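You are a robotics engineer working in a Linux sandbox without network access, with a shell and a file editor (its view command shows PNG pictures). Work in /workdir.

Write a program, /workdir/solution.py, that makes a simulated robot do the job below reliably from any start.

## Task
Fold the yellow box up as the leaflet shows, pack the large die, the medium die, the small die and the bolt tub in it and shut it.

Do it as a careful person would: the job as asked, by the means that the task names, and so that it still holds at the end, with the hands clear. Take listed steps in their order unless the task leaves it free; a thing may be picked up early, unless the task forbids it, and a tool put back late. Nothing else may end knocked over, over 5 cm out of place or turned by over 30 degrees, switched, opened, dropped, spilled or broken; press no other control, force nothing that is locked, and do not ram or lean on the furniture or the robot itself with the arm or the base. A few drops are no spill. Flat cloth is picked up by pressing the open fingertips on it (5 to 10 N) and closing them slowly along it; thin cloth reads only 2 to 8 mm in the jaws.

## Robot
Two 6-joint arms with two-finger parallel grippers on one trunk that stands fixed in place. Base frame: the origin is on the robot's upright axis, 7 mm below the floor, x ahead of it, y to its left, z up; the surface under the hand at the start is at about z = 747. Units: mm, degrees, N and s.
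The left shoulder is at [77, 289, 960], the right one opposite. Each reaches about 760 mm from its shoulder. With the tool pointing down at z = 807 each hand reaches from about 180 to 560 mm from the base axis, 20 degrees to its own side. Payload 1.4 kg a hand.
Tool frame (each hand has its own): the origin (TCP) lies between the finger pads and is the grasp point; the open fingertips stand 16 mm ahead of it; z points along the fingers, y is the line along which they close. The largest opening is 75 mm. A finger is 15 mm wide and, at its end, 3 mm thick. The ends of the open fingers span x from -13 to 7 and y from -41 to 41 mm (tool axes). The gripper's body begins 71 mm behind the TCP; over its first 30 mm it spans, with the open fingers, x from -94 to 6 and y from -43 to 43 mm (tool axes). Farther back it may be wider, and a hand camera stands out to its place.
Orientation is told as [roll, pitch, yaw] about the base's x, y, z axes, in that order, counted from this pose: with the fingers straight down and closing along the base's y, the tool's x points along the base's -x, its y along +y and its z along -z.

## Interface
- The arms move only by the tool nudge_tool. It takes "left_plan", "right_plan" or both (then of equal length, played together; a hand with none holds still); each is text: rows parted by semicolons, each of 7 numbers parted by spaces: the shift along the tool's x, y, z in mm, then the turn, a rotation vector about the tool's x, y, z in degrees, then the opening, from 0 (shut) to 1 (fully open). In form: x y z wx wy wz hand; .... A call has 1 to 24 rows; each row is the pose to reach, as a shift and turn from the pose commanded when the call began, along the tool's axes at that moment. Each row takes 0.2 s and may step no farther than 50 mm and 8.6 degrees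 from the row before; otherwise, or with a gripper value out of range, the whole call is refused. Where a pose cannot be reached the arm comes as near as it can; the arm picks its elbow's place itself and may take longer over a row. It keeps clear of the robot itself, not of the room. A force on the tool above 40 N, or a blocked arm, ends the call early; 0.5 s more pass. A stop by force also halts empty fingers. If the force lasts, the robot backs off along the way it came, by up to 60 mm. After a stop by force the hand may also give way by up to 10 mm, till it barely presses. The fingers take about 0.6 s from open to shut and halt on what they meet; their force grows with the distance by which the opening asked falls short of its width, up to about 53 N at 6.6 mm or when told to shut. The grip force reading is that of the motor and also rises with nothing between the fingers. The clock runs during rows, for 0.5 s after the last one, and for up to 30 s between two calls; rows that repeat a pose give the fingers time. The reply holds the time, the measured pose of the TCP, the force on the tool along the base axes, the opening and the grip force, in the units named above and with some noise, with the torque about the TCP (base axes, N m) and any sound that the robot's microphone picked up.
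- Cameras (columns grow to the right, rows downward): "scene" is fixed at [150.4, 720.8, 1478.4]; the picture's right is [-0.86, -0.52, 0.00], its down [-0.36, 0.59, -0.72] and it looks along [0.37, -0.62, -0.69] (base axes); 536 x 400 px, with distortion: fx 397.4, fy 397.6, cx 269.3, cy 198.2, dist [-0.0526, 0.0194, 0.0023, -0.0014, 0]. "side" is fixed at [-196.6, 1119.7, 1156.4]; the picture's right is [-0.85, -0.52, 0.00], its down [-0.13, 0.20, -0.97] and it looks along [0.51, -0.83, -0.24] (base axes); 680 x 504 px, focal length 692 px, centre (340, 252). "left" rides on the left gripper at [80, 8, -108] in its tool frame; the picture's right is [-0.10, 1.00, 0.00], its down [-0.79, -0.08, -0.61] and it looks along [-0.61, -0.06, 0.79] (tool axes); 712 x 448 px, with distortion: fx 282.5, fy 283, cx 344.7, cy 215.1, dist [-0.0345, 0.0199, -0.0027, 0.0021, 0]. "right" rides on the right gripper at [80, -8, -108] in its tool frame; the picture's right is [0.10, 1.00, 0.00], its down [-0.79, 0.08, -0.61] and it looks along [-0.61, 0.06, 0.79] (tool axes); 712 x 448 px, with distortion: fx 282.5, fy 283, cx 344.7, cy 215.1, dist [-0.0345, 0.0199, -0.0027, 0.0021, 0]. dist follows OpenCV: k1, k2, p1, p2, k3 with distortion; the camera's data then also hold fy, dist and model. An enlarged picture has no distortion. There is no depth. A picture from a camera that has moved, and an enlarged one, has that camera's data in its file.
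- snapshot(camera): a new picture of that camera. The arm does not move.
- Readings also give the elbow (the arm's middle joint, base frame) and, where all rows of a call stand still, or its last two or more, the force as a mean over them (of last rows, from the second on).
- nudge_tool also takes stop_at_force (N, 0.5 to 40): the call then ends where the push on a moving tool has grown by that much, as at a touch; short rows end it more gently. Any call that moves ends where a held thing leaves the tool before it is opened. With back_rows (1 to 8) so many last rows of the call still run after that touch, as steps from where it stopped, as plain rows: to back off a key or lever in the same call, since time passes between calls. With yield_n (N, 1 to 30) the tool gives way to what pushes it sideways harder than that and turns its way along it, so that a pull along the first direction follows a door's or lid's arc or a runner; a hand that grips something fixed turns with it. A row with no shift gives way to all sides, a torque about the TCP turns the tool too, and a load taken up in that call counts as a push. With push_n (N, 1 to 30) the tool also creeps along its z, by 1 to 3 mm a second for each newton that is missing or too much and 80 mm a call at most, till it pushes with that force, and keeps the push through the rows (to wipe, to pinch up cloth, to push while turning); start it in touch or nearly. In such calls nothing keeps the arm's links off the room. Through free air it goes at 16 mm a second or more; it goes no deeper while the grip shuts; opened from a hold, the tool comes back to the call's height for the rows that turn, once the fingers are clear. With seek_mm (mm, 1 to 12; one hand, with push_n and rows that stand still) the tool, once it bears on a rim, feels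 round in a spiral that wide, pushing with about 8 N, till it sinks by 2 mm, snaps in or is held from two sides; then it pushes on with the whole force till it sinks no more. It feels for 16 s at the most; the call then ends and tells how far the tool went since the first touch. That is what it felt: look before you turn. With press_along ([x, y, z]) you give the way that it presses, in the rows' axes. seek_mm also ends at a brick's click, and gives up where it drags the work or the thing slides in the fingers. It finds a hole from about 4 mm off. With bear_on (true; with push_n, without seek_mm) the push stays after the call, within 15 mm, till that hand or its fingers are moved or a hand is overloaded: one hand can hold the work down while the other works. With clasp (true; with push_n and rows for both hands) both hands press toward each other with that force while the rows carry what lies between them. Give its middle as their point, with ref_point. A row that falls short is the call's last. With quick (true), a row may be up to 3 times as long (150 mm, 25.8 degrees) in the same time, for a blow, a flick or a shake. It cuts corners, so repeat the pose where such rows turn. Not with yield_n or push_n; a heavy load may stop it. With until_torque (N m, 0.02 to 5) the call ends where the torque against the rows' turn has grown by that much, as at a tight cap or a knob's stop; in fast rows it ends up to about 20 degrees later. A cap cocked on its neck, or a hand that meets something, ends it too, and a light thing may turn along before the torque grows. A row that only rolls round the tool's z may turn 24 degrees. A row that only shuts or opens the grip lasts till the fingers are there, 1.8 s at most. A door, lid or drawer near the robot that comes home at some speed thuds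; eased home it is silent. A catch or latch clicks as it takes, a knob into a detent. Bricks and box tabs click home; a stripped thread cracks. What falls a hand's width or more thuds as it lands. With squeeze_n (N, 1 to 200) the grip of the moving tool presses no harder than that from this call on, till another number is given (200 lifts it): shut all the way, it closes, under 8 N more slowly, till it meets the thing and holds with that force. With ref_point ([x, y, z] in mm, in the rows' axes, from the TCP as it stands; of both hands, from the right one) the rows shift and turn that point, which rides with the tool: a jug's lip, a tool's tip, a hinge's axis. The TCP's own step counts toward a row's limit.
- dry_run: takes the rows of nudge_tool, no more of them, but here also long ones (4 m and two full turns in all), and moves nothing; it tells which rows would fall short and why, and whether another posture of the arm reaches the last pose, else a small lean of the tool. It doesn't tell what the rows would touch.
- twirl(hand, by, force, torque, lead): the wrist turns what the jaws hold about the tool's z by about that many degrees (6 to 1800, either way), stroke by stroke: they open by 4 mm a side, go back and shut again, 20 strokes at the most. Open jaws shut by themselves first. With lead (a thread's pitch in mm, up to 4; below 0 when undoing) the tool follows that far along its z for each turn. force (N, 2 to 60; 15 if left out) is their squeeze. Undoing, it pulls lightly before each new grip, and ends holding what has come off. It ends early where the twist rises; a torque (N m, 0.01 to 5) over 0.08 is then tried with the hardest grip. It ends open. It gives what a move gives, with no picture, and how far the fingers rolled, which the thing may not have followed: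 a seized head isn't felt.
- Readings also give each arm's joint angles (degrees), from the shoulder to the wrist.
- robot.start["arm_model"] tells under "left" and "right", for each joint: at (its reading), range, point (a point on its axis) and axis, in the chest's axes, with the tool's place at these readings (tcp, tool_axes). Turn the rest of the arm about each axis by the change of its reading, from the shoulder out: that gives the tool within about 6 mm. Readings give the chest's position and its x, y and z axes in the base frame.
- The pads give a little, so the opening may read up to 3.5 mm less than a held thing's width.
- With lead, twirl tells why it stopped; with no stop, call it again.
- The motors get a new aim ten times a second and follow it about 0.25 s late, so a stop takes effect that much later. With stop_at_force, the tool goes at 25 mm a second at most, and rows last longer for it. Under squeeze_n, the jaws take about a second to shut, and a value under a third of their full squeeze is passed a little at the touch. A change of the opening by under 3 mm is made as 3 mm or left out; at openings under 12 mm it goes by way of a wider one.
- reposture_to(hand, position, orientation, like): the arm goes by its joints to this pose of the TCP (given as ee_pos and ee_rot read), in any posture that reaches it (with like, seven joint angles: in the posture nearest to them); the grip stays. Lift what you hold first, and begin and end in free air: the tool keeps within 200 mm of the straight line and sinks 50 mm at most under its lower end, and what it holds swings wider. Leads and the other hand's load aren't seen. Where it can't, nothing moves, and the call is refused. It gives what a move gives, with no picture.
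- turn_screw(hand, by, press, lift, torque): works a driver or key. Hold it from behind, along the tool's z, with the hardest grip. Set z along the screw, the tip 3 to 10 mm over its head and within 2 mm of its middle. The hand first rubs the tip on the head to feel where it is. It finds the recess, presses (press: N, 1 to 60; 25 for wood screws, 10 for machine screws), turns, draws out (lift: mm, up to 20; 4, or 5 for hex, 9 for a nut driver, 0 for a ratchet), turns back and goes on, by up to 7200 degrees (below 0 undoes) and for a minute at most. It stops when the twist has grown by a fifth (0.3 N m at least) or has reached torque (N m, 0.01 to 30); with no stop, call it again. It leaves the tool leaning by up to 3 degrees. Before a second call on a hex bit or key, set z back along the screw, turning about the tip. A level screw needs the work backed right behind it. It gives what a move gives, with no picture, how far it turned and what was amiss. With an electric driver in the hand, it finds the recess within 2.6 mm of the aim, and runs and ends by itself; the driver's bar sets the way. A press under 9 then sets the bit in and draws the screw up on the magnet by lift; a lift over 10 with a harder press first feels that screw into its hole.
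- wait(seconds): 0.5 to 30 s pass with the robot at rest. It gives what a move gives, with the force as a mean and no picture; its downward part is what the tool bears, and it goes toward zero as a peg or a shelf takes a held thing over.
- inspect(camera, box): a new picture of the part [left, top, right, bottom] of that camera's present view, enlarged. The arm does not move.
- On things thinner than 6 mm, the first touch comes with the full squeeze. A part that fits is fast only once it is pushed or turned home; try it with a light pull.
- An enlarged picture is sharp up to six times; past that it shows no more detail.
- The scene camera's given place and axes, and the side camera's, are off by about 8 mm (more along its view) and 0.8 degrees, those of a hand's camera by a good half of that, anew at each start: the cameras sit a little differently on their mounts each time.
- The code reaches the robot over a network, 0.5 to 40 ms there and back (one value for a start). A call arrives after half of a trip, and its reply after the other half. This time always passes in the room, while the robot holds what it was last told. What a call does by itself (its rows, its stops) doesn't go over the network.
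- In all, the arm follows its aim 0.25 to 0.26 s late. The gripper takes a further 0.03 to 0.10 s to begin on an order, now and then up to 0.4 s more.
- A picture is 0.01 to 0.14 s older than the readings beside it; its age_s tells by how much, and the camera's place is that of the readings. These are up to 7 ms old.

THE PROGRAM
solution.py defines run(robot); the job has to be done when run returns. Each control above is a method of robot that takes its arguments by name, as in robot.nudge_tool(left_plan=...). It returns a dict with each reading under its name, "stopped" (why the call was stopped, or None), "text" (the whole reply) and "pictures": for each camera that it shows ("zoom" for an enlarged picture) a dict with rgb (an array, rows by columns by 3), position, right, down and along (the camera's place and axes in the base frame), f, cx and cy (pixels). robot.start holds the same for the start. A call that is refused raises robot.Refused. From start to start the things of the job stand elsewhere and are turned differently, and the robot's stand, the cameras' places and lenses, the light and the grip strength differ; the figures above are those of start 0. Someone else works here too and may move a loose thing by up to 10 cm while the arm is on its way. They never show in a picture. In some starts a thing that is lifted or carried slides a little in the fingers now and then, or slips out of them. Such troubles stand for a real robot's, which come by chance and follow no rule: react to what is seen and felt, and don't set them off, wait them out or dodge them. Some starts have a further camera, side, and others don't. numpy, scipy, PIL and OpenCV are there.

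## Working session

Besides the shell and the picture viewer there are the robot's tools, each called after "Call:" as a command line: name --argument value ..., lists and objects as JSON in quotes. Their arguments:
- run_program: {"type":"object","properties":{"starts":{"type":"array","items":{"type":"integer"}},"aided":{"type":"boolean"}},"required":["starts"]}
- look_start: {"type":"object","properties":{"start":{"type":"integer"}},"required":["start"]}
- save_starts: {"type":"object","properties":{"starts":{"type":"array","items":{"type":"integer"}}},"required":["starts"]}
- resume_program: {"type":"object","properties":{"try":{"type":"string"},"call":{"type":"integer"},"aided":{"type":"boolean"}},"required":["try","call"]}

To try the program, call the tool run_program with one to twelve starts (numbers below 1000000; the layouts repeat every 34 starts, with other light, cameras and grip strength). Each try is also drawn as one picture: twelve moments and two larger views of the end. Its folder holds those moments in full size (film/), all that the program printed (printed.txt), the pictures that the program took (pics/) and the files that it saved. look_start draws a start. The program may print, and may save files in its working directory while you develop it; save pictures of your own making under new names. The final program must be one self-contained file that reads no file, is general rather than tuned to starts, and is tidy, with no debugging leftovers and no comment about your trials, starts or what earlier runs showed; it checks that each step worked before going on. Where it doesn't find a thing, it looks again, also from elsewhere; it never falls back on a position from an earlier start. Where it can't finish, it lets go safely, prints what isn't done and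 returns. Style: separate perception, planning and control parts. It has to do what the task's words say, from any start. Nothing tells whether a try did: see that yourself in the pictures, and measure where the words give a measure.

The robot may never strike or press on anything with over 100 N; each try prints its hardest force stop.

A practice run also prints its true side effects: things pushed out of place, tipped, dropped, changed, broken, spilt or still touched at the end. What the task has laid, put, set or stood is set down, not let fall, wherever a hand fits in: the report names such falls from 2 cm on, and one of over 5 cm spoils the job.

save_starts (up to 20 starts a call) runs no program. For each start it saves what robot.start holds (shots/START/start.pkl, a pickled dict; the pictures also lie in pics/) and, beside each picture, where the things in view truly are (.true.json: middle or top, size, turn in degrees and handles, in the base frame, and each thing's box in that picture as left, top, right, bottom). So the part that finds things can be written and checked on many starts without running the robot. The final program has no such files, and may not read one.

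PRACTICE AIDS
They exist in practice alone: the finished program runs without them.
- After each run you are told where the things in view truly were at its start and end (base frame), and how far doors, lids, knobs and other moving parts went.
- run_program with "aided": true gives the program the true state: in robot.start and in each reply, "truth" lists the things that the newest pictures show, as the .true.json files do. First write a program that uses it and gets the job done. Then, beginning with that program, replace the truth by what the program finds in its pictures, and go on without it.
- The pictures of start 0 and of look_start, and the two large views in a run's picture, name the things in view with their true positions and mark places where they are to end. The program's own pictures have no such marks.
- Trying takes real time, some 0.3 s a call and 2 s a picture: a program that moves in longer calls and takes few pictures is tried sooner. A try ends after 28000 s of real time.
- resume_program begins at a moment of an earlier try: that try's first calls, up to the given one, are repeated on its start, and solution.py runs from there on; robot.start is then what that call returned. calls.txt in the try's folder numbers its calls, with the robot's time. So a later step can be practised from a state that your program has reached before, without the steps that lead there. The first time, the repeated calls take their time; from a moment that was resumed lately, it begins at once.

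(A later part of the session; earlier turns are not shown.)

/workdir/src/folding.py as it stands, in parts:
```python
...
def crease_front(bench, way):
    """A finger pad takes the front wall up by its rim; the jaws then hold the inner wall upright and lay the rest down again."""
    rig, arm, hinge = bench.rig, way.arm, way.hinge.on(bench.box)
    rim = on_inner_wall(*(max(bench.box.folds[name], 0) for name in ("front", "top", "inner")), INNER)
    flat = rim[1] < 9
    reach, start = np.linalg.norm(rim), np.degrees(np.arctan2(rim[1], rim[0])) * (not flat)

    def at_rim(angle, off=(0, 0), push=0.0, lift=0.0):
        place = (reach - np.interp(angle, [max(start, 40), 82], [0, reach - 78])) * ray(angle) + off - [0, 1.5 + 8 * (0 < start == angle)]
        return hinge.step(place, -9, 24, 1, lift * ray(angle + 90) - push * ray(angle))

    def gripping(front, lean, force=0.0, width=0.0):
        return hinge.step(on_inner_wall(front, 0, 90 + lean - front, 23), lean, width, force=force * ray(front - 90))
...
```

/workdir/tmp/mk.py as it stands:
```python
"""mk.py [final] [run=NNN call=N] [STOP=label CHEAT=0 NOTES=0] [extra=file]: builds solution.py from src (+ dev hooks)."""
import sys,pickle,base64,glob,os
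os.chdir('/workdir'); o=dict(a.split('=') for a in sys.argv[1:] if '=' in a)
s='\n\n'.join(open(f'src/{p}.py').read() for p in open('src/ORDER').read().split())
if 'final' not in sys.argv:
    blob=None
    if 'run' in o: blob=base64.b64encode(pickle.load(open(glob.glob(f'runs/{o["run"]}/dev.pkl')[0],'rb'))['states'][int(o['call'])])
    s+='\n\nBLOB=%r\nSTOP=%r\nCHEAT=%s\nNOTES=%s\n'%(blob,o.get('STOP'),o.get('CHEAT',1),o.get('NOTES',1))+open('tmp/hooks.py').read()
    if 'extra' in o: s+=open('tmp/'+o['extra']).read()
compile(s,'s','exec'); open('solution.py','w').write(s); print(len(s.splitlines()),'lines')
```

```bash
cd /workdir && sed -i 's/    flat = rim\[1\] < 9$/    flat = bool(rim[1] < 9)/' src/folding.py && python tmp/mk.py && timeout 500 python tmp/mock.py 10 5 2>&1 | tail -20; cat src/ctl.py src/bench.py
```

```text
2366 lines
The box is folded, packed and shut.
#534 t=817 pack -
#560 t=848 pack -
#567 t=850 shut -
PRINT #595 The box is folded, packed and shut.
END #597 t=898 wall 164
FRICTION_LAG = np.array([0.42, 1.45, 0.9, 1.35, 0.95, 1.05])
STIFFNESS = np.array([75.0, 75.0, 75.0, 13.0, 13.0, 10.0])
WRIST_DELAY = np.array([0, 0, 0, 0.45, 0.45, 0.45])


class Hindered(Exception):
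    """A move could not be made or was stopped; it may be tried again."""


class GiveUp(Exception):
    """The job cannot be finished."""


class Step:
    """A waypoint: tool pose, jaw width (None keeps it), and the force (N) that a point of the tool exerts."""

    def __init__(self, T, width=None, force=(0, 0, 0), speed=None, at=TIP):
        torque = np.cross(T[:3, :3] @ (at - TIP) / 1000, force)
        self.T, self.width, self.load, self.speed = T, width, np.r_[force, torque].astype(float), speed


class Arm:
    """One arm: its calibration, where it is, and where it has been told to be."""

    def __init__(self, start, hand):
        self.hand, self.side = hand, 1 if hand == "left" else -1
        self.chain = Chain(start, hand)
        self.chain.low[2] = 21.0
        self.offset = np.zeros(6)
        self.base, self.flange = np.eye(4), np.eye(4)
        self.mount = self.stated_mount = inv(read_pose(start, hand)) @ View(start["pictures"][hand]).pose
        self.lag, self.bias, self.lead = FRICTION_LAG.copy(), np.zeros(6), np.zeros(6)
        self.grip, self.load = 1.0, np.zeros(6)
        self.read(start)
        self.q_aim, self.q_cmd, self.anchored = self.q.copy(), None, False

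    def read(self, reply):
        self.q = self.chain.ik(read_pose(reply, self.hand))
        self.opening = reply[self.hand + "_opening"]
        self.force, self.torque = np.array(reply[self.hand + "_wrist_force"]), np.array(reply[self.hand + "_torque"])

    def pose_at(self, q):
        return self.base @ self.chain.fk(q + self.offset) @ self.flange

    @property
    def pose(self):
        return self.pose_at(self.q)

    @property
    def aim(self):
        return self.pose_at(self.q_aim)

    def angles(self, T):
        """Motor angles for true tool poses."""
        return self.chain.ik(inv(self.base) @ T @ inv(self.flange)) - self.offset

    def slack(self, q):
        """Degrees left to the nearest joint limit."""
        return np.minimum(q - self.chain.low, self.chain.high - q).min(-1)

    def solve(self, T, q=None, margin=2.5):
        """Motor angles within the limits for a true tool pose, and by how much they miss it."""
        q = np.clip(self.angles(T), self.chain.low + margin, self.chain.high - margin)
        distance, angle = gap(self.pose_at(q), T)
        return q, distance + 3 * angle

    def give(self, q, load):
        """How far (degrees) the soft joints give way under a load at the fingertips."""
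        T, J = self.chain.fk_jacobian(q)
        torque = load[3:] + np.cross(T[:3, :3] @ TIP / 1000, load[:3])
        return np.degrees((J[:3].T @ load[:3] / 1000 + J[3:].T @ torque) / STIFFNESS)

    def command(self, q, load, ahead):
        """The motor command that, friction and load allowed for, takes the arm on to q."""
        self.lead = np.clip(self.lead + (q - self.q_aim) / 0.15, -1, 1)
        self.q_aim, self.load = q, load
        q = q + ahead + self.bias + self.lag * self.lead + self.give(q, load)
        return np.clip(q, self.chain.low + 0.3, self.chain.high - 0.3)


class Rig:
    """Both arms, moved together along paths of true tool poses."""

    def __init__(self, robot):
        self.robot = robot
        self.left, self.right = self.arms = Arm(robot.start, "left"), Arm(robot.start, "right")
        self.reply, self.heard = robot.start, ""

    def take(self, reply):
        for arm in self.arms:
            arm.read(reply)
        self.reply = reply
        self.heard += str(reply.get("heard") or "")
        return reply

    def anchor(self, arm, q=None):
        """Commands an absolute pose, so that the command is known exactly."""
        q = arm.q if q is None else q
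        T = arm.chain.fk(q)
        angles = Rotation.from_matrix(T[:3, :3] @ TOOL_DOWN).as_euler("xyz", degrees=True)
        self.take(self.robot.reposture_to(hand=arm.hand, position=[float(v) for v in T[:3, 3]],
                                          orientation=[float(v) for v in angles]))
        arm.q_cmd, arm.q_aim, arm.lead, arm.anchored = q.copy(), arm.q.copy(), np.zeros(6), True

    def send(self, rows, **options):
        """Plays rows of (motor command, opening) for each arm, in as few calls as can be."""
        rows = {arm: list(steps) for arm, steps in rows.items()}
        while any(rows.values()):
            origins = {arm: arm.chain.fk(arm.q_cmd) for arm in rows}
            plans, played = {arm: [] for arm in rows}, []
            previous = {arm: arm.q_cmd for arm in rows}
            for k in range(len(next(iter(rows.values())))):
                gaps = [gap(arm.chain.fk(previous[arm]), arm.chain.fk(steps[k][0])) for arm, steps in rows.items()]
                parts = int(max(max(d / 45, a / 8) for d, a in gaps)) + 1
                if len(played) + parts > 24:
                    break
                played += [k] * parts
                for arm, steps in rows.items():
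                    for i in range(1, parts + 1):
                        D = inv(origins[arm]) @ arm.chain.fk(previous[arm] + (steps[k][0] - previous[arm]) * i / parts)
                        numbers = [*D[:3, 3], *np.degrees(rotvec(D[:3, :3])), steps[k][1]]
                        plans[arm].append(" ".join("%.3f" % v for v in numbers))
                    previous[arm] = steps[k][0]
            reply = self.take(self.robot.nudge_tool(**{arm.hand + "_plan": ";".join(p) for arm, p in plans.items()}, **options))
            stopped = reply["stopped"] or ""
            row = re.search(r"row (\d+)", stopped)
            last = played[min(int(row.group(1)), len(played)) - 1] if row else played[-1]
            for arm, steps in rows.items():
                arm.q_cmd, arm.grip = steps[last]
            rows = {arm: steps[last + (not stopped):] for arm, steps in rows.items()}
            if stopped:
                count = max(map(len, rows.values()))
                rows = {arm: rows.get(arm, [(arm.q_cmd, arm.grip)] * count) for arm in self.arms}
            self.heed(reply)

    def heed(self, reply):
        """Keeps the commands in step with a call that was stopped or fell short; only the jaws' slip alarm is passed over."""
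        stopped = reply["stopped"]
        halted = stopped and "left the tool" not in stopped
        shortfalls = [0.0]
        for arm in self.arms:
            for key in reply:
                if key.startswith(arm.hand) and "out of reach" in key:
                    arm.anchored = False
                    shortfalls += map(float, re.findall(r"short by ([\d.]+)", str(reply[key])))
            if stopped:
                arm.q_cmd, arm.anchored = arm.q.copy(), False
            if halted:
                arm.q_aim, arm.load = arm.q.copy(), np.zeros(6)
        if halted or max(shortfalls) > 15:
            raise Hindered(stopped or "a pose is out of reach")

    def go(self, paths, speed=100.0, **options):
        """Moves each arm through its waypoints; the arms reach waypoints of the same number together."""
        paths = {arm: [s if isinstance(s, Step) else Step(s) for s in (path if isinstance(path, list) else [path])]
                 for arm, path in paths.items()}
        targets = {arm: [] for arm in paths}
        last = {arm: (arm.aim, arm.q_aim, arm.grip, arm.load) for arm in paths}
        for k in range(max(map(len, paths.values()))):
            goals = {arm: path[min(k, len(path) - 1)] for arm, path in paths.items()}
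            gaps = [(*gap(last[arm][0], goal.T), np.linalg.norm((goal.load - last[arm][3])[:3])) for arm, goal in goals.items()]
            pace = min(goal.speed or speed for goal in goals.values())
            swing = max(np.abs(arm.solve(goal.T)[0] - last[arm][1])[:4].max() for arm, goal in goals.items())
            count = int(np.ceil(max(max(d / min(0.2 * pace, 32), max(a, swing) / min(0.06 * pace, 6.5), f / 4, 0.1) for d, a, f in gaps)))
            for arm, goal in goals.items():
                T, q, grip, load = last[arm]
                new_grip = grip if goal.width is None else float(np.clip(goal.width / JAWS, 0, 1))
                for s in np.arange(1, count + 1) / count:
                    q, miss = arm.solve(blend(T, goal.T, s), q)
                    if miss > 6:
                        raise Hindered(f"{arm.hand} hand misses {goal.T[:3, 3].round()} by {miss:.0f} at {q.round()}")
                    targets[arm].append((q, grip + s * (new_grip - grip), load + s * (goal.load - load)))
                last[arm] = (goal.T, q, new_grip, goal.load)
        self.play(targets, **options)

    def play(self, targets, **options):
        """Plays rows of (motor angles, opening, load), with the sluggish wrist joints led a little."""
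        rows = {}
        for arm, steps in targets.items():
            steps = steps + steps[-1:]
            angles = np.array([arm.q_aim] + [step[0] for step in steps + steps[-1:]])
            ahead = (angles[2:] - angles[:-2]) / 2 * WRIST_DELAY
            rows[arm] = [(arm.command(q, load, lead), grip) for (q, grip, load), lead in zip(steps, ahead)]
        self.send(rows, **options)

    def settle(self, *arms, tolerance=1.2, rounds=4):
        """Corrects what friction has left between the arms' aims and their readings."""
        for _ in range(rounds):
            rows = {}
            for arm in arms:
                distance, angle = gap(arm.pose @ pose(p=TIP), arm.aim @ pose(p=TIP))
                if distance > tolerance or angle > 0.8 * tolerance:
                    error = arm.q_aim - arm.q
                    lead = np.where(np.abs(error) > [0.08, 0.1, 0.12, 0.2, 0.2, 0.4], np.sign(error), 0)
                    pull = (arm.q_cmd - arm.q) * lead
                    step = 0.75 * error * np.abs(lead) + lead * np.maximum(0.72 * arm.lag - pull, 0)
                    arm.lead = np.where(lead == 0, arm.lead, lead)
                    rows[arm] = [(np.clip(arm.q_cmd + step, arm.chain.low + 0.3, arm.chain.high - 0.3), arm.grip)] * 2
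            if not rows:
                return
            self.send(rows)

    def set_grip(self, grips, **options):
        self.send({arm: [(arm.q_cmd, grip)] for arm, grip in grips.items()}, **options)
SEARCH_RADIUS = 830.0


class Eyes:
    """Takes pictures, with each camera where the calibration puts it and the arms masked."""

    def __init__(self, rig):
        self.rig = rig
        self.fixed = {name: picture for name, picture in rig.robot.start["pictures"].items() if name in ("scene", "side")}
        self.corrections = dict.fromkeys(sorted(self.fixed), np.eye(4))

    def masked(self, view):
        for arm in self.rig.arms:
            centres, radii = arm_balls(arm, arm.q, arm.opening)
            view.hide(centres, radii + 8)
        return view

    def from_hand(self, arm):
        view = View(self.rig.robot.snapshot(camera=arm.hand)["pictures"][arm.hand])
        arm.q = arm.chain.ik(view.pose @ inv(arm.stated_mount))
        view.pose, view.spread = arm.pose @ arm.mount, np.repeat([0.4, 1.5], 3)
        return self.masked(view)

    def from_room(self, camera, points=None):
        """A fixed camera's view, enlarged round the points if some are given."""
        if points is None:
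            view = View(self.rig.robot.snapshot(camera=camera)["pictures"][camera])
        else:
            whole = View(self.fixed[camera])
            whole.pose = self.corrections[camera] @ whole.pose
            pixels, size = whole.project(points), np.array([whole.width, whole.height])
            corners = np.r_[np.clip(pixels.min(0) - 14, 0, size - 60), np.clip(pixels.max(0) + 14, 60, size)]
            view = View(self.rig.robot.inspect(camera=camera, box=[int(v) for v in corners])["pictures"]["zoom"])
        view.pose = self.corrections[camera] @ view.pose
        return self.masked(view)


class Bench:
    """The robot with what it knows of the room and the box: it looks, and takes the hands about without collisions."""

    def __init__(self, robot):
        self.rig = Rig(robot)
        self.eyes = Eyes(self.rig)
        self.room = self.box = None
        self.rests, self.pinning = {}, None

    def other(self, arm):
        return self.rig.right if arm is self.rig.left else self.rig.left

    def travel(self, arm, goal, width=None, weight=0.0):
        """Takes a hand, and what it holds if that has a weight (N), through free air to a pose."""
        grip = arm.grip if width is None else width / JAWS
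        if arm.solve(goal)[1] > 6:
            raise Hindered(f"the {arm.hand} hand does not reach its place")
        rows, lack = route(self.room, self.box, arm, self.other(arm), goal, max(arm.opening, grip * JAWS), 15 * (weight > 0))
        if lack > 14:
            raise Hindered(f"the {arm.hand} hand has no free way")
        grips = np.linspace(arm.grip, grip, len(rows) + 1)[1:]
        self.rig.play({arm: [(q, g, np.eye(6)[2] * weight) for q, g in zip(rows, grips)]}, **({} if weight else {"squeeze_n": 200}))
        if not arm.anchored and not weight:
            self.rig.anchor(arm, rows[-1])

    def park(self, arm):
        if gap(arm.aim, self.rests[arm.hand])[0] > 30:
            self.travel(arm, self.rests[arm.hand], JAWS)

    def make_way(self, arm, poses):
        """Parks the other arm if it is in the way of these poses."""
        other, poses = self.other(arm), np.concatenate([poses, above(poses, 70)])
        if arm_clearance(other, other.q_aim, other.opening, arm, arm.angles(poses), JAWS) < 110:
            self.park(other)

    def pin(self, arm, T):
        """Presses the box to the table with shut fingers."""
        self.make_way(arm, T[None])
        self.travel(arm, T @ pose(p=(0, 0, -60)), 0)
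        self.rig.go({arm: T @ pose(p=(0, 0, -12))}, 120)
        self.rig.settle(arm, tolerance=3)
        self.pinning = arm
        self.rig.go({arm: [T, Step(T, force=(0, 0, -PIN_FORCE))]}, 25)

    def unpin(self):
        if self.pinning:
            arm, self.pinning = self.pinning, None
            self.rig.go({arm: [arm.aim, above(arm.aim, 8), above(arm.aim, 8) @ pose(p=(0, 0, -60))]}, 120)

    def let_go(self):
        """Opens the jaws a little and lifts both hands clear of whatever they touch."""
        for arm in sorted(self.rig.arms, key=lambda arm: arm is self.pinning):
            grip = min(arm.opening + 16, JAWS) / JAWS
            with suppress(Hindered):
                self.rig.play({arm: [(arm.q, grip, np.zeros(6))] * 3}, squeeze_n=200)
            for away in (0, 30, 60):
                with suppress(Hindered):
                    start = pose(p=(away, arm.side * away, 25 + away)) @ arm.pose
                    rows = np.linspace(arm.q, raised(arm, start, self.room.level + 80), 3 if away else 6)[1:]
                    self.rig.play({arm: [(q, grip, np.zeros(6)) for q in rows]})
                    break
        self.pinning = None

    def observe(self, arms=(), loose=None):
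        """Finds the box's place and folds anew; if these hands and the scene camera show too little, looks from elsewhere."""
        loose = loose or {}
        views = [self.eyes.from_hand(arm) for arm in arms]
        for camera in self.eyes.corrections:
            views.append(self.eyes.from_room(camera, self.box.points()))
        self.box, doubt = track_box(self.box, views, loose)
        return views

    def look_at(self, arm, points, rank=0):
        """A view of some points from a good place for the hand's camera; a higher rank gives a less good one."""
        postures = lookouts(self.room, self.box, arm, self.other(arm), points)
        if not len(postures):
            raise Hindered(f"the {arm.hand} hand has no place to look from")
        self.travel(arm, arm.pose_at(postures[min(rank, len(postures) - 1)]), JAWS)
        return self.eyes.from_hand(arm)

    def find(self, items):
        """Finds items anew: the right hand looks from one place after another till it has seen each close by."""
        arm, places = self.rig.right, self.room.places(-60)
        places = places[np.linalg.norm(places - arm.chain.points[0], axis=1) < SEARCH_RADIUS]
        places[:, 2] += CARD * (panel_at(apply(inv(self.box.pose), places)[:, :2]) == 0)
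        unseen, close = places[self.room.support(places) > 0][::23], []
        self.park(self.rig.left)
        far = [self.eyes.from_room(camera, unseen) for camera in self.eyes.corrections]
        for look in range(9):
            found = find_items(items, places, far + close, self.box)
            sure = {item: place for item, place in found.items() if item_scores(item, place[None], close, self.box, 3)[0] > ITEM_SEEN}
            for item in items:
                item.place = found.get(item)
            if len(sure) == len(items):
                return
            doubtful = np.array([place for item, place in found.items() if item not in sure])
            close.append(self.look_at(arm, doubtful if len(doubtful) and look % 3 < 2 else unseen, 12 * look))
            left = ~close[-1].sees(unseen) | (np.linalg.norm(unseen - close[-1].pose[:3, 3], axis=1) > 380)
            unseen = unseen[left] if left.any() else unseen
        raise GiveUp("the " + " and the ".join(item.name for item in items if item not in sure) + " cannot be found")

    def look_round(self, arm, sightings):
        """Calibrates an arm and its camera by looking at the flat blank from many sides; gives the views."""
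        self.park(self.other(arm))
        postures = lookouts(self.room, self.box, arm, self.other(arm), self.box.points()[::23])
        views, close_ups = [], []
        for choice in (postures, postures[1::3], postures[2::3]):
            for q in spread_out(choice, 7, arm.q):
                self.travel(arm, arm.chain.fk(q), JAWS)
                close_ups.append(View(self.rig.robot.inspect(camera=arm.hand, box=FINGERTIP_WINDOW)["pictures"]["zoom"]))
                view = self.eyes.from_hand(arm)
                if locate_camera(view, self.box, [4.0, 25.0]):
                    views.append(view)
                    sightings.append((arm, arm.q, inv(self.box.pose) @ view.pose))
                    self.box = Box(calibrate_arms(sightings, self.box.pose)[0])
            if len(views) >= 5 and calibrate_mount(arm, close_ups):
                self.box = Box(calibrate_arms(sightings, self.box.pose)[0])
                return views
        raise GiveUp(f"the {arm.hand} hand's camera does not find the flat box")

    def survey(self):
        """Finds the flat blank, calibrates the arms and the cameras on it, and maps the table."""
        rig, eyes = self.rig, self.eyes
        scene = eyes.masked(View(eyes.fixed["scene"]))
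        self.box = fit_box(Box(search_blank(scene, ROUGH_LEVEL)[0]), [scene], (12, 8, 5, 4), 20, {})[0]
        self.room = map_room([scene], self.box)
        places = [np.array(eyes.fixed[camera]["position"]) for camera in eyes.corrections]
        for arm in rig.arms:
            rig.anchor(arm)
            self.rests[arm.hand] = resting_pose(self.room, self.box, arm, places)
        sightings, views = [], []
        for arm in rig.arms:
            views += self.look_round(arm, sightings)
        self.park(rig.right)
        for view, sighting in zip(views, sightings):
            view.pose = self.box.pose @ sighting[2]
        for camera in list(eyes.corrections):
            view = eyes.from_room(camera, self.box.points())
            stated = view.pose
            if locate_camera(view, self.box, [1.0, 8.0]):
                eyes.corrections[camera] = view.pose @ inv(stated)
                views.append(eyes.from_room(camera))
            else:
                del eyes.corrections[camera]
        self.room = map_room(views, self.box)
        self.room.items = [Item(name) for name in ITEM_PROFILES]
        self.find(self.room.items)
```

```bash
cd /workdir && cat src/job.py && cat tmp/hooks.py && cat tmp/mk.py
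```

```text
COST_LIMITS = (7, 15, 40)


class Task:
    """One step of the job: the least angles that it has to leave, the plans by which it can be done, and the move that does it.

    The tasks that it needs have to be still in order whenever it is begun."""

    def __init__(self, label, least, plans, act, tries, needs=()):
        self.label, self.least, self.plans, self.act, self.tries, self.needs = label, least, plans, act, tries, needs
        self.leeway = 0

    def done(self, folds):
        """A crease that has been folded far enough, or as far as it will go, may sag a little."""
        lack = max(angle - folds[name] for name, angle in self.least.items())
        if lack < 0 or not self.tries:
            self.leeway = 4 if self.tries else 9
        return lack < self.leeway


def folding_stages(bench):
    """The leaflet's steps in their order; the tasks within a stage may be done in any order."""
    arms, rig = bench.rig.arms, bench.rig

    def task(label, least, move, act, tries, needs=()):
        return Task(label, least, lambda folds: [[move]], partial(act, bench), tries, needs)

    def crease(name, goal, enough):
        return task(name, {name: enough}, bending(arms, name), partial(bend, goal=goal), 10)

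    def ear(name, enough):
        return Task(name, {name: enough}, lambda folds: ear_plans(arms, name, folds[name]), partial(turn_ear, bench, name=name), 7)

    front_ears = [ear("near_front_ear", 77), ear("far_front_ear", 77)]
    back_ears = [ear("near_back_ear", 85), ear("far_back_ear", 85)]
    return [
        [crease("near_side", 155, 74), crease("far_side", 155, 74)],
        front_ears + back_ears,
        [task("inner", {"roll": 25, "front": 10}, front_creasing(rig.right), crease_front, 5, front_ears)],
        [task("front", {"front": 84, "roll": 165}, front_rolling(rig.right), roll_front, 2, front_ears)],
        [crease("near_wing", 180, 90), crease("far_wing", 180, 90), crease("flap", 108, 50)],
        [task("lid", {"back": 14}, lid_lifting(arms), lift_lid, 2, back_ears)],
        [task("back", {"back": 34}, lid_pushing(rig.left), push_lid_up, 2)],
    ]


def perform(bench, task, way, pin):
    """Does one move, with the other hand pinning the box or out of the way."""
    helper = bench.other(way.arm)
    task.tries -= 1
    if pin is None:
        bench.make_way(way.arm, bench.box.pose @ way.keys)
    else:
        bench.pin(helper, bench.box.pose @ pin)
        bench.observe()
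    task.act(way)
    bench.unpin()


def bring_in_reach(bench, choices, later=()):
    """Of some tasks, each given by its plans, the number of the easiest with its way and pin, if one is in reach.

    Otherwise the box is shifted or an item cleared out of its way, and None is given."""
    room, arms = bench.room, bench.rig.arms
    options = [(k, *best_start(room, bench.box, plans, arms)) for k, plans in enumerate(choices)]
    *best, cost = min(options, key=lambda option: option[-1])
    for limit in COST_LIMITS:
        if cost < limit:
            return best
        if berth := best_berth(room, bench.box, arms, choices, later, limit):
            return relocate(bench, *berth)
        if limit > COST_LIMITS[0] and (item := item_in_the_way(room, bench.box, arms, choices, limit)):
            return set_aside(bench, item)
    raise GiveUp("the box cannot be brought within reach")


def persist(bench, step, tries):
    """Repeats a step till it tells that nothing is left to do; after a hindrance the hands let go and all is looked at anew."""
    hindered = False
    for _ in range(tries):
        try:
            if hindered:
                bench.let_go()
                bench.observe()
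                if lost := [item for item in bench.room.items if item.place is None]:
                    bench.find(lost)
            hindered = False
            if step():
                return True
        except Hindered as trouble:
            print("Trying again:", trouble)
            hindered = True
    return False


def fold_next(bench, stage, later):
    """Does one move for the easiest open task of a stage; tells whether the cameras show none to be open."""
    folds = bench.box.folds
    left = [task for task in stage if not task.done(folds)]
    if undone := [need for task in left for need in task.needs if not need.done(folds)]:
        left, later = undone, left + later
    for task in left:
        if not task.tries:
            raise GiveUp(f"the {task.label} does not fold")
    if left and (easiest := bring_in_reach(bench, *([task.plans(folds) for task in tasks] for tasks in (left, later)))):
        perform(bench, left[easiest[0]], *easiest[1:])
    return not left


def last_moves(rig):
    return [lid_lowering(rig.left), flap_tucking(rig.right), stowing(rig.right)]


def pack_next(bench):
    """Packs the first item that is not in the box; tells whether a last look shows them all in it."""
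    left = [item for item in bench.room.items if not is_packed(bench.box, item)]
    if len(left) == len(bench.room.items) and not bring_in_reach(bench, [[last_moves(bench.rig)]]):
        return False
    if left:
        pack(bench, left[0])
    else:
        bench.find(bench.room.items)
    bench.observe([bench.rig.right])
    return not left and all(is_packed(bench.box, item) for item in bench.room.items)


def shut_next(bench):
    """Shuts the lid unless the cameras show it shut, and tells whether they do."""
    if not is_shut(bench.box):
        shut_lid(bench, *(best_way(bench.room, bench.box, move, bench.rig.arms)[0] for move in last_moves(bench.rig)[:2]))
    return is_shut(bench.box)


def is_shut(box):
    return box.folds["back"] > 82 and box.folds["back"] + box.folds["lid"] > 175


def do_job(bench):
    bench.survey()
    stages = folding_stages(bench)
    for k, stage in enumerate(stages):
        if not persist(bench, partial(fold_next, bench, stage, sum(stages[k + 1:], [])), 12 + 12 * len(stage)):
            raise GiveUp("the box is not folded up")
    if not persist(bench, partial(pack_next, bench), 26):
        raise GiveUp("the box is not packed")
    if not persist(bench, partial(shut_next, bench), 4):
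        raise GiveUp("the lid does not stay shut")


def run(robot):
    bench = Bench(robot)
    try:
        do_job(bench)
        print("The box is folded, packed and shut.")
    except (GiveUp, Hindered, robot.Refused) as trouble:
        print("Not done:", trouble)
        bench.let_go()
    for arm in bench.rig.arms:
        with suppress(Hindered, robot.Refused):
            bench.park(arm)
# ---------------- dev hooks
from copy import deepcopy
import pickle,time,base64,zlib,traceback
np.set_printoptions(precision=1,suppress=True,linewidth=200)
TN={'left side':'near_side','right side':'far_side','left front ear':'near_front_ear','left back ear':'near_back_ear','right front ear':'far_front_ear','right back ear':'far_back_ear','front wall':'front','wall top':'top','inner wall':'inner','back wall':'back','lid':'lid','left lid wing':'near_wing','right lid wing':'far_wing','lid flap':'flap'}
SHORT={'near_side':'ns','far_side':'fs','near_front_ear':'nfe','near_back_ear':'nbe','far_front_ear':'ffe','far_back_ear':'fbe','near_wing':'nw','far_wing':'fw'}
class D: n=0; t=0; truth={}; fresh=set(); M=np.eye(4); out=[]; obs=[]; states={}; calls=[]; t0=time.time(); pics=0
def log(*a): D.out.append(' '.join(str(x) for x in a)); open('dev.txt','w').write('\n'.join(D.out)+'\n')
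_print=print
def print(*a): log('PRINT #%d'%D.n,*a); _print(*[str(x)[:110] for x in a])
class Rec:
    def __init__(s,robot): s.r=robot; s.start=robot.start; s.Refused=robot.Refused; s.take(robot.start)
    def take(s,r):
        for t in r.get('truth',[]): n=t['name'].replace('yellow box ',''); n=TN.get(n,n); D.truth[n]=t; D.fresh.add(n)
        D.t=r.get('t',D.t)
    def __getattr__(s,n):
        f=getattr(s.r,n)
        def g(**k):
            D.n+=1; r=f(**k)
            if r.get('pictures'):
                s.take(r)
                for p in r['pictures'].values(): p['number']=D.pics; D.pics+=1
            D.t=r.get('t',D.t); D.calls.append((D.n,n,{k:v for k,v in r.items() if k not in('pictures','text')}))
            if r.get('heard') or r.get('stopped'): log('   [%d]'%D.n,r.get('heard') or '',(r.get('stopped') or '')[:70])
            return r
        return g
_vi=View.__init__
def _vinit(s,p): _vi(s,p); s.number=p.get('number')
View.__init__=_vinit
def vdata(v): return dict(number=v.number,pose=v.pose.copy(),spread=v.spread,hidden=zlib.compress(v.hidden.tobytes()))
def true_box():
    b=D.truth['yellow box']; c=b['centre']
    B=D.M@level_pose(c[0],c[1],0,b['yaw']); B[2,3]=D.level
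    return Box(B,{n:t['now'] for n,t in D.truth.items() if 'now' in t and n in PANELS})
def wrap(owner,name):
    def deco(f):
        old=getattr(owner,name) if owner else globals()[name]
        new=lambda *a,**k:f(old,*a,**k)
        setattr(owner,name,new) if owner else globals().__setitem__(name,new)
    return deco
def fs(F,names): return ' '.join('%s=%.0f'%(SHORT.get(n,n),F[n]) for n in names)
@wrap(None,'track_box')
def _(old,box,views,loose):
    rec=dict(n=D.n,pose=box.pose,folds=box.folds,loose=loose,views=[vdata(v) for v in views]); D.obs.append(rec)
    b,doubt=old(box,views,loose); s='  see#%d (%.0f,%.0f,%.0f) %s agree %.2f/%d'%(D.n,*b.pose[:2,3],yaw_of(b.pose),fs(b.folds,['roll' if n=='top' else n for n in loose]),*agreement(b,views))
    if gap(b.pose,box.pose)[0]>4 or gap(b.pose,box.pose)[1]>2: s+=' moved %.0f/%.0f'%gap(b.pose,box.pose)
    if D.truth:
        t=true_box(); rec.update(true_pose=t.pose,true_folds=t.folds,fresh=set(D.fresh))
        bad=[n for n in NAMES[1:] if n in D.fresh and abs(t.folds[m:='roll' if n in('top','inner') else n]-b.folds[m])>4]
        if bad: s+=' TRUE '+fs(t.folds,bad)+' SEEN '+fs(b.folds,bad)
        if CHEAT: b=b.folded({n:t.folds[n] for n in bad})
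        if 'yellow box' in D.fresh and (gap(t.pose,b.pose)[0]>3.5 or gap(t.pose,b.pose)[1]>1.5):
            s+=' POSE OFF %.1f/%.1f'%gap(t.pose,b.pose)
            if CHEAT: b=b.moved(t.pose)
        if D.truth['yellow box'].get('tilt'): s+=' tilt %s'%D.truth['yellow box']['tilt']
    log(s); return b,doubt
@wrap(Bench,'observe')
def _(old,self,*a,**k): D.fresh.clear(); return old(self,*a,**k)
def _note(self,tag,arm):
    s='   %s#%d tip %s dev %s op %.1f'%(tag,D.n,tip_of(inv(self.box.pose)@arm.pose),tip_of(inv(self.box.pose)@arm.pose)-tip_of(inv(self.box.pose)@arm.aim),arm.opening)
    if D.truth and NOTES:
        D.fresh.clear(); self.eyes.from_room(list(self.eyes.corrections)[-1],self.box.points()); F=true_box().folds
        s+=' '+fs(F,[n for n in NAMES if n in D.fresh and abs(F[n]-self.box.folds[n])>2])
    log(s)
Bench.note=_note
@wrap(None,'calibrate_arms')
def _(old,*a): r=old(*a); D.res=r[1]; return r
@wrap(None,'calibrate_mount')
def _(old,arm,v): r=old(arm,v); log('mount',arm.hand,r,arm.mount[:3,3]-arm.stated_mount[:3,3]); return r
def checkpoint(b):
    room=(D.room,[i.__dict__ for i in b.room.items])
    D.states[D.n]=zlib.compress(pickle.dumps(dict(arms=[dict(a.__dict__,chain=None) for a in b.rig.arms],room=room,box=(b.box.pose,b.box.folds),rests=b.rests,corr=b.eyes.corrections,M=D.M,truth=D.truth,start=D.start,n=D.n,left=D.left)))
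@wrap(Room,'__init__')
def _(old,r,*a): D.room=a; old(r,*a)
@wrap(None,'map_room')
def _(old,views,box):
    D.obs.append(dict(survey=[vdata(v) for v in views],pose=box.pose,truth=deepcopy(D.truth))); D.level=box.pose[2,3]
    if D.truth: D.M=np.eye(4); D.M=box.pose@inv(true_box().pose)
    return old(views,box)
def ierr(i,p): return '%.0f'%np.linalg.norm(apply(D.M,D.truth[i.name]['centre'])[:2]-p[:2])+('T%s'%D.truth[i.name]['tilt'] if D.truth[i.name].get('tilt',0)>5 else '') if i.name in D.truth else '(%.0f,%.0f)'%tuple(p[:2])
@wrap(None,'find_items')
def _(old,items,places,views,box):
    D.finding=True; r=old(items,places,views,box); D.finding=False
    D.obs.append(dict(n=D.n,items=[i.name for i in items],views=[vdata(v) for v in views],pose=box.pose,folds=box.folds,truth=deepcopy(D.truth)))
    log('   find#%d'%D.n,len(views),[i.name[0]+ierr(i,p) for i,p in r.items()]); return r
@wrap(None,'pinpoint')
def _(old,i,near,views,box):
    r=old(i,near,views,box)
    if not getattr(D,'finding',0):
        D.obs.append(dict(n=D.n,items=[i.name],near=near,views=[vdata(v) for v in views],pose=box.pose,folds=box.folds,truth=deepcopy(D.truth)))
        log('   spot#%d %s shift %s like %.2f err'%(D.n,i.name,(r[0]-near)[:2],r[1]),ierr(i,r[0]))
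    return r
@wrap(Bench,'survey')
def _(old,b):
    if STATE:
        for a,d in zip(b.rig.arms,STATE['arms']): d.pop('chain'); a.__dict__.update(d)
        r=STATE['room']
        if isinstance(r,dict): r=((r['level'],r['inset']>0,r['fixtures']),[dict(place=np.r_[d['place'],r['level']]) for d in r['items']])
        b.room=Room(*r[0]); b.room.items=[Item(n) for n in ITEM_PROFILES]
        for i,d in zip(b.room.items,r[1]): i.place=d['place']
        b.box=Box(*STATE['box']); b.rests=STATE['rests']; b.eyes.corrections=STATE['corr']; D.M=STATE['M']; D.level=b.room.level
        b.observe(); return
    old(b)
    log('survey #%d t=%.0f wall %.0f'%(D.n,D.t,time.time()-D.t0),len(D.res),'rms',np.sqrt(((D.res*[1.5,1.5,1.5,.35,.35,.35])**2).mean(0)),list(b.eyes.corrections),b.box.pose[:3,3],'%.0f'%yaw_of(b.box.pose))
@wrap(None,'fold_next')
def _(old,b,stage,later):
    if STATE and STATE.get('left',99)<len(later): return True
    D.left=len(later); checkpoint(b)
    if any(t.label==STOP for t in stage): raise SystemError('dev stop')
    return old(b,stage,later)
for _n in('pack_next','shut_next'):
    @wrap(None,_n)
    def _(old,b,_n=_n):
        if STATE and STATE.get('left',99)==-2 and _n[0]=='p': return True
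        D.left=-1-(_n[0]=='s'); checkpoint(b); log('#%d t=%.0f %s -'%(D.n,D.t,_n[:4]))
        if STOP==_n[:4]: raise SystemError('dev stop')
        return old(b)
@wrap(None,'perform')
def _(old,b,task,way,pin):
    h=getattr(way,'hinge',None)
    log('#%d t=%.0f/%.0f %s %s'%(D.n,D.t,time.time()-D.t0,task.label,way.arm.hand[0]),(h.along,h.flip,h.slant) if h else (way.flip,way.lead,way.goal),'' if pin is None else 'pin %s tilt %.0f'%(tip_of(pin)[:2],np.degrees(np.arccos(-pin[2,2]))))
    return old(b,task,way,pin)
@wrap(None,'relocate')
def _(old,b,way,T): log('#%d t=%.0f %s %s to (%.0f,%.0f,%.0f)'%(D.n,D.t,'carry' if way.grips else 'drag',way.arm.hand[0],*T[:2,3],yaw_of(T))); return old(b,way,T)
@wrap(None,'run')
def _(old,robot):
    global STATE
    R=Rec(robot); STATE=BLOB and pickle.loads(zlib.decompress(base64.b64decode(BLOB)))
    if STATE:
        R.start=deepcopy(STATE['start']); D.n=STATE['n']; D.truth=STATE['truth'] if CHEAT else {}
        for p in R.start['pictures'].values(): p['rgb']=np.zeros(p['rgb'],np.uint8)
    D.start=dict(R.start,pictures={c:dict(p,rgb=p['rgb'].shape) for c,p in R.start['pictures'].items()})
    try: old(R)
    except SystemError: pass
    except Exception: log(traceback.format_exc()[-900:]); _print('CRASH',traceback.format_exc()[-300:])
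    finally:
        log('END #%d t=%.0f wall %.0f'%(D.n,D.t,time.time()-D.t0)); pickle.dump(dict(obs=D.obs,states=D.states,calls=D.calls,M=D.M),open('dev.pkl','wb'))
"""mk.py [final] [run=NNN call=N] [STOP=label CHEAT=0 NOTES=0] [extra=file]: builds solution.py from src (+ dev hooks)."""
import sys,pickle,base64,glob,os
os.chdir('/workdir'); o=dict(a.split('=') for a in sys.argv[1:] if '=' in a)
s='\n\n'.join(open(f'src/{p}.py').read() for p in open('src/ORDER').read().split())
if 'final' not in sys.argv:
    blob=None
    if 'run' in o: blob=base64.b64encode(pickle.load(open(glob.glob(f'runs/{o["run"]}/dev.pkl')[0],'rb'))['states'][int(o['call'])])
    s+='\n\nBLOB=%r\nSTOP=%r\nCHEAT=%s\nNOTES=%s\n'%(blob,o.get('STOP'),o.get('CHEAT',1),o.get('NOTES',1))+open('tmp/hooks.py').read()
    if 'extra' in o: s+=open('tmp/'+o['extra']).read()
compile(s,'s','exec'); open('solution.py','w').write(s); print(len(s.splitlines()),'lines')
```

```bash
cd /workdir && python tmp/mk.py run=104_start21 call=305 STOP=near_wing
```

```text
2366 lines
```

Call:
resume_program --try "104_start21" --call 305 --aided true

```text
start 21: the program ran to its end; ended at 700 s after 101 calls; force stops 0; side effects: none; picture: runs/106_start21/film.png
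truly, at the start (base frame, mm): yellow box middle [431.0, 101.0, 747.0], turned 10.0 degrees; large die middle [468.0, -178.0, 762.0], turned -132.0 degrees; yellow box inside top [431.0, 102.0, 748.0], turned 10.0 degrees; medium die middle [274.0, -77.0, 760.0], turned 166.0 degrees; small die middle [359.0, -219.0, 759.0], turned 170.0 degrees; bolt tub middle [445.0, -95.0, 761.0], turned 6.0 degrees; yellow box left side middle [322.0, 82.0, 747.0], turned to 0.0 degrees (shut 90.0, open 0.0); yellow box left back ear middle [306.0, 176.0, 747.0], turned to 0.0 degrees (shut 90.0, open 0.0); yellow box left front ear middle [339.0, -14.0, 747.0], turned to -0.0 degrees (shut 90.0, open 0.0); yellow box back wall middle [415.0, 195.0, 747.0], turned to -0.0 degrees (shut 90.0, open 0.0); yellow box front wall middle [448.0, 6.0, 747.0], turned to -0.0 degrees (shut 90.0, open 0.0); yellow box wall top middle [452.0, -21.0, 747.0], turned to -0.0 degrees (shut 90.0, open 0.0); yellow box left lid wing middle [300.0, 270.0, 747.0], turned to 0.0 degrees (shut 90.0, open 0.0); yellow box inner wall middle [457.0, -47.0, 747.0], turned to 0.0 degrees (shut 90.0, open 0.0); yellow box lid middle [399.0, 284.0, 747.0], turned to -0.0 degrees (shut 90.0, open 0.0); yellow box right side middle [540.0, 120.0, 747.0], turned to 0.0 degrees (shut 90.0, open 0.0)
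truly, at the end (base frame, mm): yellow box middle [388.0, 117.0, 747.0], turned -21.0 degrees; large die middle [468.0, -178.0, 762.0], turned -132.0 degrees; yellow box inside top [389.0, 118.0, 748.0], turned -21.0 degrees; medium die middle [274.0, -77.0, 760.0], turned 166.0 degrees; small die middle [359.0, -219.0, 759.0], turned 170.0 degrees; bolt tub middle [410.0, -183.0, 761.0], turned 4.0 degrees; yellow box left lid wing middle [362.0, 329.0, 747.0], turned to 0.0 degrees (shut 90.0, open 0.0); yellow box lid flap middle [485.0, 371.0, 747.0], turned to 0.1 degrees (shut 90.0, open 0.0); yellow box lid middle [455.0, 291.0, 747.0], turned to -0.0 degrees (shut 90.0, open 0.0); yellow box left back ear middle [351.0, 204.0, 776.0], turned to 90.5 degrees (shut 90.0, open 0.0); yellow box back wall middle [422.0, 206.0, 747.0], turned to 0.0 degrees (shut 90.0, open 0.0); yellow box left side middle [302.0, 150.0, 770.0], turned to 76.9 degrees (shut 90.0, open 0.0); yellow box right lid wing middle [549.0, 258.0, 747.0], turned to 0.1 degrees (shut 90.0, open 0.0); yellow box right back ear middle [475.0, 159.0, 777.0], turned to 86.0 degrees (shut 90.0, open 0.0); caddy middle [486.0, 637.0, 758.0], turned -95.0 degrees; yellow box left front ear middle [304.0, 74.0, 777.0], turned to 86.1 degrees (shut 90.0, open 0.0)
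truly, parts that move: yellow box left side turns from 90 (shut) to 0 (open) degrees: 0 at the start, 0 to 76.9 on the way, 76.9 at the end; yellow box left back ear turns from 90 (shut) to 0 (open) degrees: 0 at the start, 0 to 90.6 on the way, 90.5 at the end; yellow box left front ear turns from 90 (shut) to 0 (open) degrees: -0 at the start, -0 to 86.2 on the way, 86.1 at the end; yellow box back wall turns from 90 (shut) to 0 (open) degrees: -0 at the start, -0 to -0 on the way, 0 at the end; yellow box front wall turns from 90 (shut) to 0 (open) degrees: -0 at the start, -0 to 0.2 on the way, 0.2 at the end; yellow box wall top turns from 90 (shut) to 0 (open) degrees: -0 at the start, -0.2 to -0 on the way, -0.1 at the end; yellow box left lid wing turns from 90 (shut) to 0 (open) degrees: 0 at the start, 0 to 0 on the way, 0 at the end; yellow box inner wall turns from 90 (shut) to 0 (open) degrees: 0 at the start, 0 to 0.1 on the way, -0 at the end
Not done: the inner does not fold
```

```bash
cd /workdir && ls runs | tail -3; python tmp/lg.py 106
```

```text
104_start7
105_start21
106_start21
== 106_start21 
#307 inner r:
   upright#317 tip [  0.1 -58.2  81.9] dev [ 0.1 12.2  2.8] op 24.0 ffe=84 -1,2
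#324 inner r:
   upright#336 tip [  0.1 -58.   82.9] dev [ 0.1 12.5  3.8] op 24.0  -1,2
#343 inner r:
   upright#355 tip [ -0.3 -58.4  82. ] dev [-0.3 12.1  2.9] op 24.0 top=-0 -0,2
#362 inner r:
   upright#374 tip [ -0.1 -58.6  82.6] dev [-0.1 11.9  3.4] op 24.0 top=-0 -0,2
#381 inner r:
   upright#393 tip [ -0.2 -58.9  82.5] dev [-0.1 11.6  3.4] op 24.0 top=-0 -0,2
PRINT #400 Not done: the inner does not fold
END #406 t=700 wall 137
```

```bash
cd /workdir && cat tmp/cl.py | head -30; python tmp/cl.py 106_start21 310 320 front right; cat src/blank.py | head -60
```

```text
"""cl.py RUN from to crease: fingertips in the hinge frame per call"""
exec(open('/workdir/tmp/lib.py').read()); import zlib
d=pickle.load(open(glob.glob(f'/workdir/runs/{sys.argv[1]}/dev.pkl')[0],'rb')); a0,a1=int(sys.argv[2]),int(sys.argv[3])
S=pickle.loads(zlib.decompress(d['states'][max(k for k in d['states'] if k<=a0)])); st=S['start']
for p in st['pictures'].values(): p['rgb']=np.zeros(p['rgb'],np.uint8)
h=sys.argv[5] if len(sys.argv)>5 else 'left'; a=Arm(st,h); x=S['arms'][h=='right']; x.pop('chain'); a.__dict__.update(x)
H=Hinge(sys.argv[4],0,1,0,Box(*S['box']))
for n,k,r in d['calls']:
    if a0<n<=a1 and k=='nudge_tool':
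        a.read(r); T=inv(H.frame)@a.pose; H.flip=np.sign(T[0,1]); (pi,l),(po,_)=H.place_of(a,-1),H.place_of(a,1); f=H.frame[:3,:3].T@a.force
        print(n,'in',pi,'out',po,'y %.0f lean %.1f op %.1f ff %.0f'%(tip_of(T)[1],l,a.opening,r[h+'_finger_force']),'F',f,a.q.round(),'x',T[:3,0]*57,'sh %.2f'%(0.5+(H.frame[:3,1]@a.torque*1000+16*f[0])/max(f[2],8)/max(a.opening,1)))
313 in [89. 37.] out [112.8  33.4] y -1 lean -8.6 op 24.0 ff 0 F [ 0.4 -0.  -2.8] [ 37.  29. 113.  27.  84.  60.] x [  0.3 -57.    0.2] sh 1.01
314 in [88.5  8.4] out [112.2   4.7] y -2 lean -8.7 op 24.0 ff 0 F [0.1 0.3 1.8] [ 37.  33. 114.  21.  84.  60.] x [  0.3 -57.    0.1] sh 0.34
315 in [88.   9.7] out [111.7   5.9] y 1 lean -9.1 op 24.0 ff 0 F [-3.2  2.1 -0.4] [ 37.  33. 114.  21.  84.  60.] x [  0.  -57.   -0.1] sh -0.00
316 in [74.2  4.5] out [98.5  0.6] y 1 lean -9.1 op 24.6 ff 3 F [12.4 -2.   1.6] [ 38.  35. 112.  21.  84.  62.] x [ -0.5 -57.   -0.6] sh 0.90
317 in [-24.9  82.8] out [-1.4 78.1] y 0 lean -11.5 op 24.0 ff 0 F [ 7.2 -3.4 -0.9] [44. 41. 81. 43. 84. 68.] x [ -0.5 -57.   -0.3] sh 1.77
319 in [-12.6  80.4] out [-12.6  80.4] y 0 lean -11.4 op 0.0 ff 44 F [ 5.9 -3.   0. ] [44. 41. 81. 43. 84. 68.] x [ -0.5 -57.   -0.3] sh 23.35
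320 in [-14.  112.3] out [ 15.6 108.1] y -3 lean -8.2 op 29.9 ff 0 F [-2.1  0.6 -2.9] [44. 39. 76. 53. 85. 68.] x [ -0.6 -57.    0.6] sh 0.62
CARD = 3.0


def mirrored(half):
    return half + [(-x, y) for x, y in reversed(half)]


def blank_panels():
    """name -> (parent, point on the crease, axis that folds it up, outline), all in the flat blank."""
    panels = {
        "floor": (None, (0, 0), (1, 0), mirrored([(86.5, -71.5), (86.5, 71.5)])),
        "front": ("floor", (0, -71.5), (-1, 0), mirrored([(88, -119.6), (88, -71.5)])),
        "top": ("front", (0, -119.6), (-1, 0), mirrored([(84, -126.4), (84, -119.6)])),
        "inner": ("top", (0, -126.4), (-1, 0), mirrored([(29.5, -172.7), (32, -175.6), (62.5, -175.6), (65, -172.7),
                                                          (81.1, -172.7), (84, -126.4)])),
        "back": ("floor", (0, 71.5), (1, 0), mirrored([(86.5, 71.5), (86.5, 119.6)])),
        "lid": ("back", (0, 119.6), (1, 0), mirrored([(82.8, 119.6), (82.8, 252.7)])),
        "flap": ("lid", (0, 252.7), (1, 0), mirrored([(77.7, 252.7), (65.6, 292.7)])),
    }
    one_side = {
        "side": ("floor", (86.5, 0), (0, -1), [(86.5, -68.1), (134.7, -68.1), (134.7, 68.1), (86.5, 68.1)]),
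        "front_ear": ("side", (0, -68.1), (-1, 0), [(89.5, -128.3), (122.8, -128.3), (132.8, -108.2), (132.8, -68.1),
                                                    (89.5, -68.1)]),
        "back_ear": ("side", (0, 68.1), (1, 0), [(89.5, 68.1), (132.8, 68.1), (132.8, 103.9), (122.7, 123.9),
                                                 (89.5, 123.9)]),
        "wing": ("lid", (82, 0), (0, -1), [(82, 125.5), (90.1, 127.7), (99.2, 133.8), (110.2, 147.3), (122.1, 169.7),
                                           (122.1, 230.8), (82, 246.4)]),
    }
    for label, s in (("near_", -1), ("far_", 1)):
        for name, (parent, (x, y), (ax, ay), outline) in one_side.items():
            panels[label + name] = (label + parent if parent == "side" else parent, (s * x, y), (ax, s * ay),
                                    [(s * a, b) for a, b in outline][::s])
    return panels


PANELS = blank_panels()
NAMES = list(PANELS)
SLOTS = [[(a, -67.3), (a, -62.8), (b, -62.8), (b, -67.3)] for a, b in ((29, 66), (-66, -29))]


def panel_poses(folds):
    """For each panel, what carries its points from the flat blank to where they are at these fold angles."""
    poses = {}
    for name, (parent, point, axis, _) in PANELS.items():
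        R, p = rot([*axis, 0], folds.get(name, 0.0)), np.array([*point, CARD / 2])
        poses[name] = (poses[parent] if parent else np.eye(4)) @ pose(R, p - R @ p)
    return poses


def panel_map():
    """Which panel covers each half millimetre of the flat blank, counted from 1."""
    labels = np.zeros((1000, 600), np.uint8)
    for number, panel in enumerate(PANELS.values(), 1):
        cv2.fillPoly(labels, [np.rint((np.array(panel[3]) + [150, 190]) * 32).astype(np.int32)], number, shift=4)
    return labels


PANEL_MAP = panel_map()
```

```bash
cd /workdir && ls runs/104_start21 runs/047* | head -30; ls tmp | tr '\n' ' '; ls runs | tail -16 | tr '\n' ' '; grep -n "def lift_rim" -A45 runs/104_start21/*.py | head -80
```

```text
runs/047_start10:
calls.txt
film
film.png
log.pkl
pics
printed.txt
solution.py
states.pkl

runs/104_start21:
calls.txt
dev.pkl
dev.txt
film
film.png
pics
printed.txt
solution.py
a1.py a10.py a11.py a12.py a13.py a2.py a3.py a4.py a5.py a6.py a7.py a8.py a9.py all.png b1.py b2.py b3.py b4.py b5.py ba.pkl build.py c1.py c2.py c3.py c4.py c5.py c6.py cb.py cl.py d1.py d2.py d3.py d4.py d5.py d6.py dev.py e.py e1.py e10.py e11.py e12.py e13.py e14.py e15.py e16.py e17.py e18.py e19.py e2.py e20.py e21.py e22.py e23.py e24.py e25.py e3.py e4.py e5.py e6.py e7.py e8.py e9.py ed.py f1.py g0.png g1.png g10.png g2.png g3.png g4.png g5.png g6.png g7.png g8.png g9.png h1.py h2.py h3.py hooks.py ims0.pkl ims1.pkl keep_close.py last.sh leaf.png left.png lg.py lib.py libold.py logh.py logv.py m.png m0.png mk.py mock.py mont.py o0.txt o1.txt pv.py right.png scene.png side.png state.py truth.py views0.pkl 100_start21 100_start26 101_start10 101_start21 101_start26 102_start21 103_start10 103_start2 103_start21 103_start7 104_start10 104_start2 104_start21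 104_start7 105_start21 106_start21 
```

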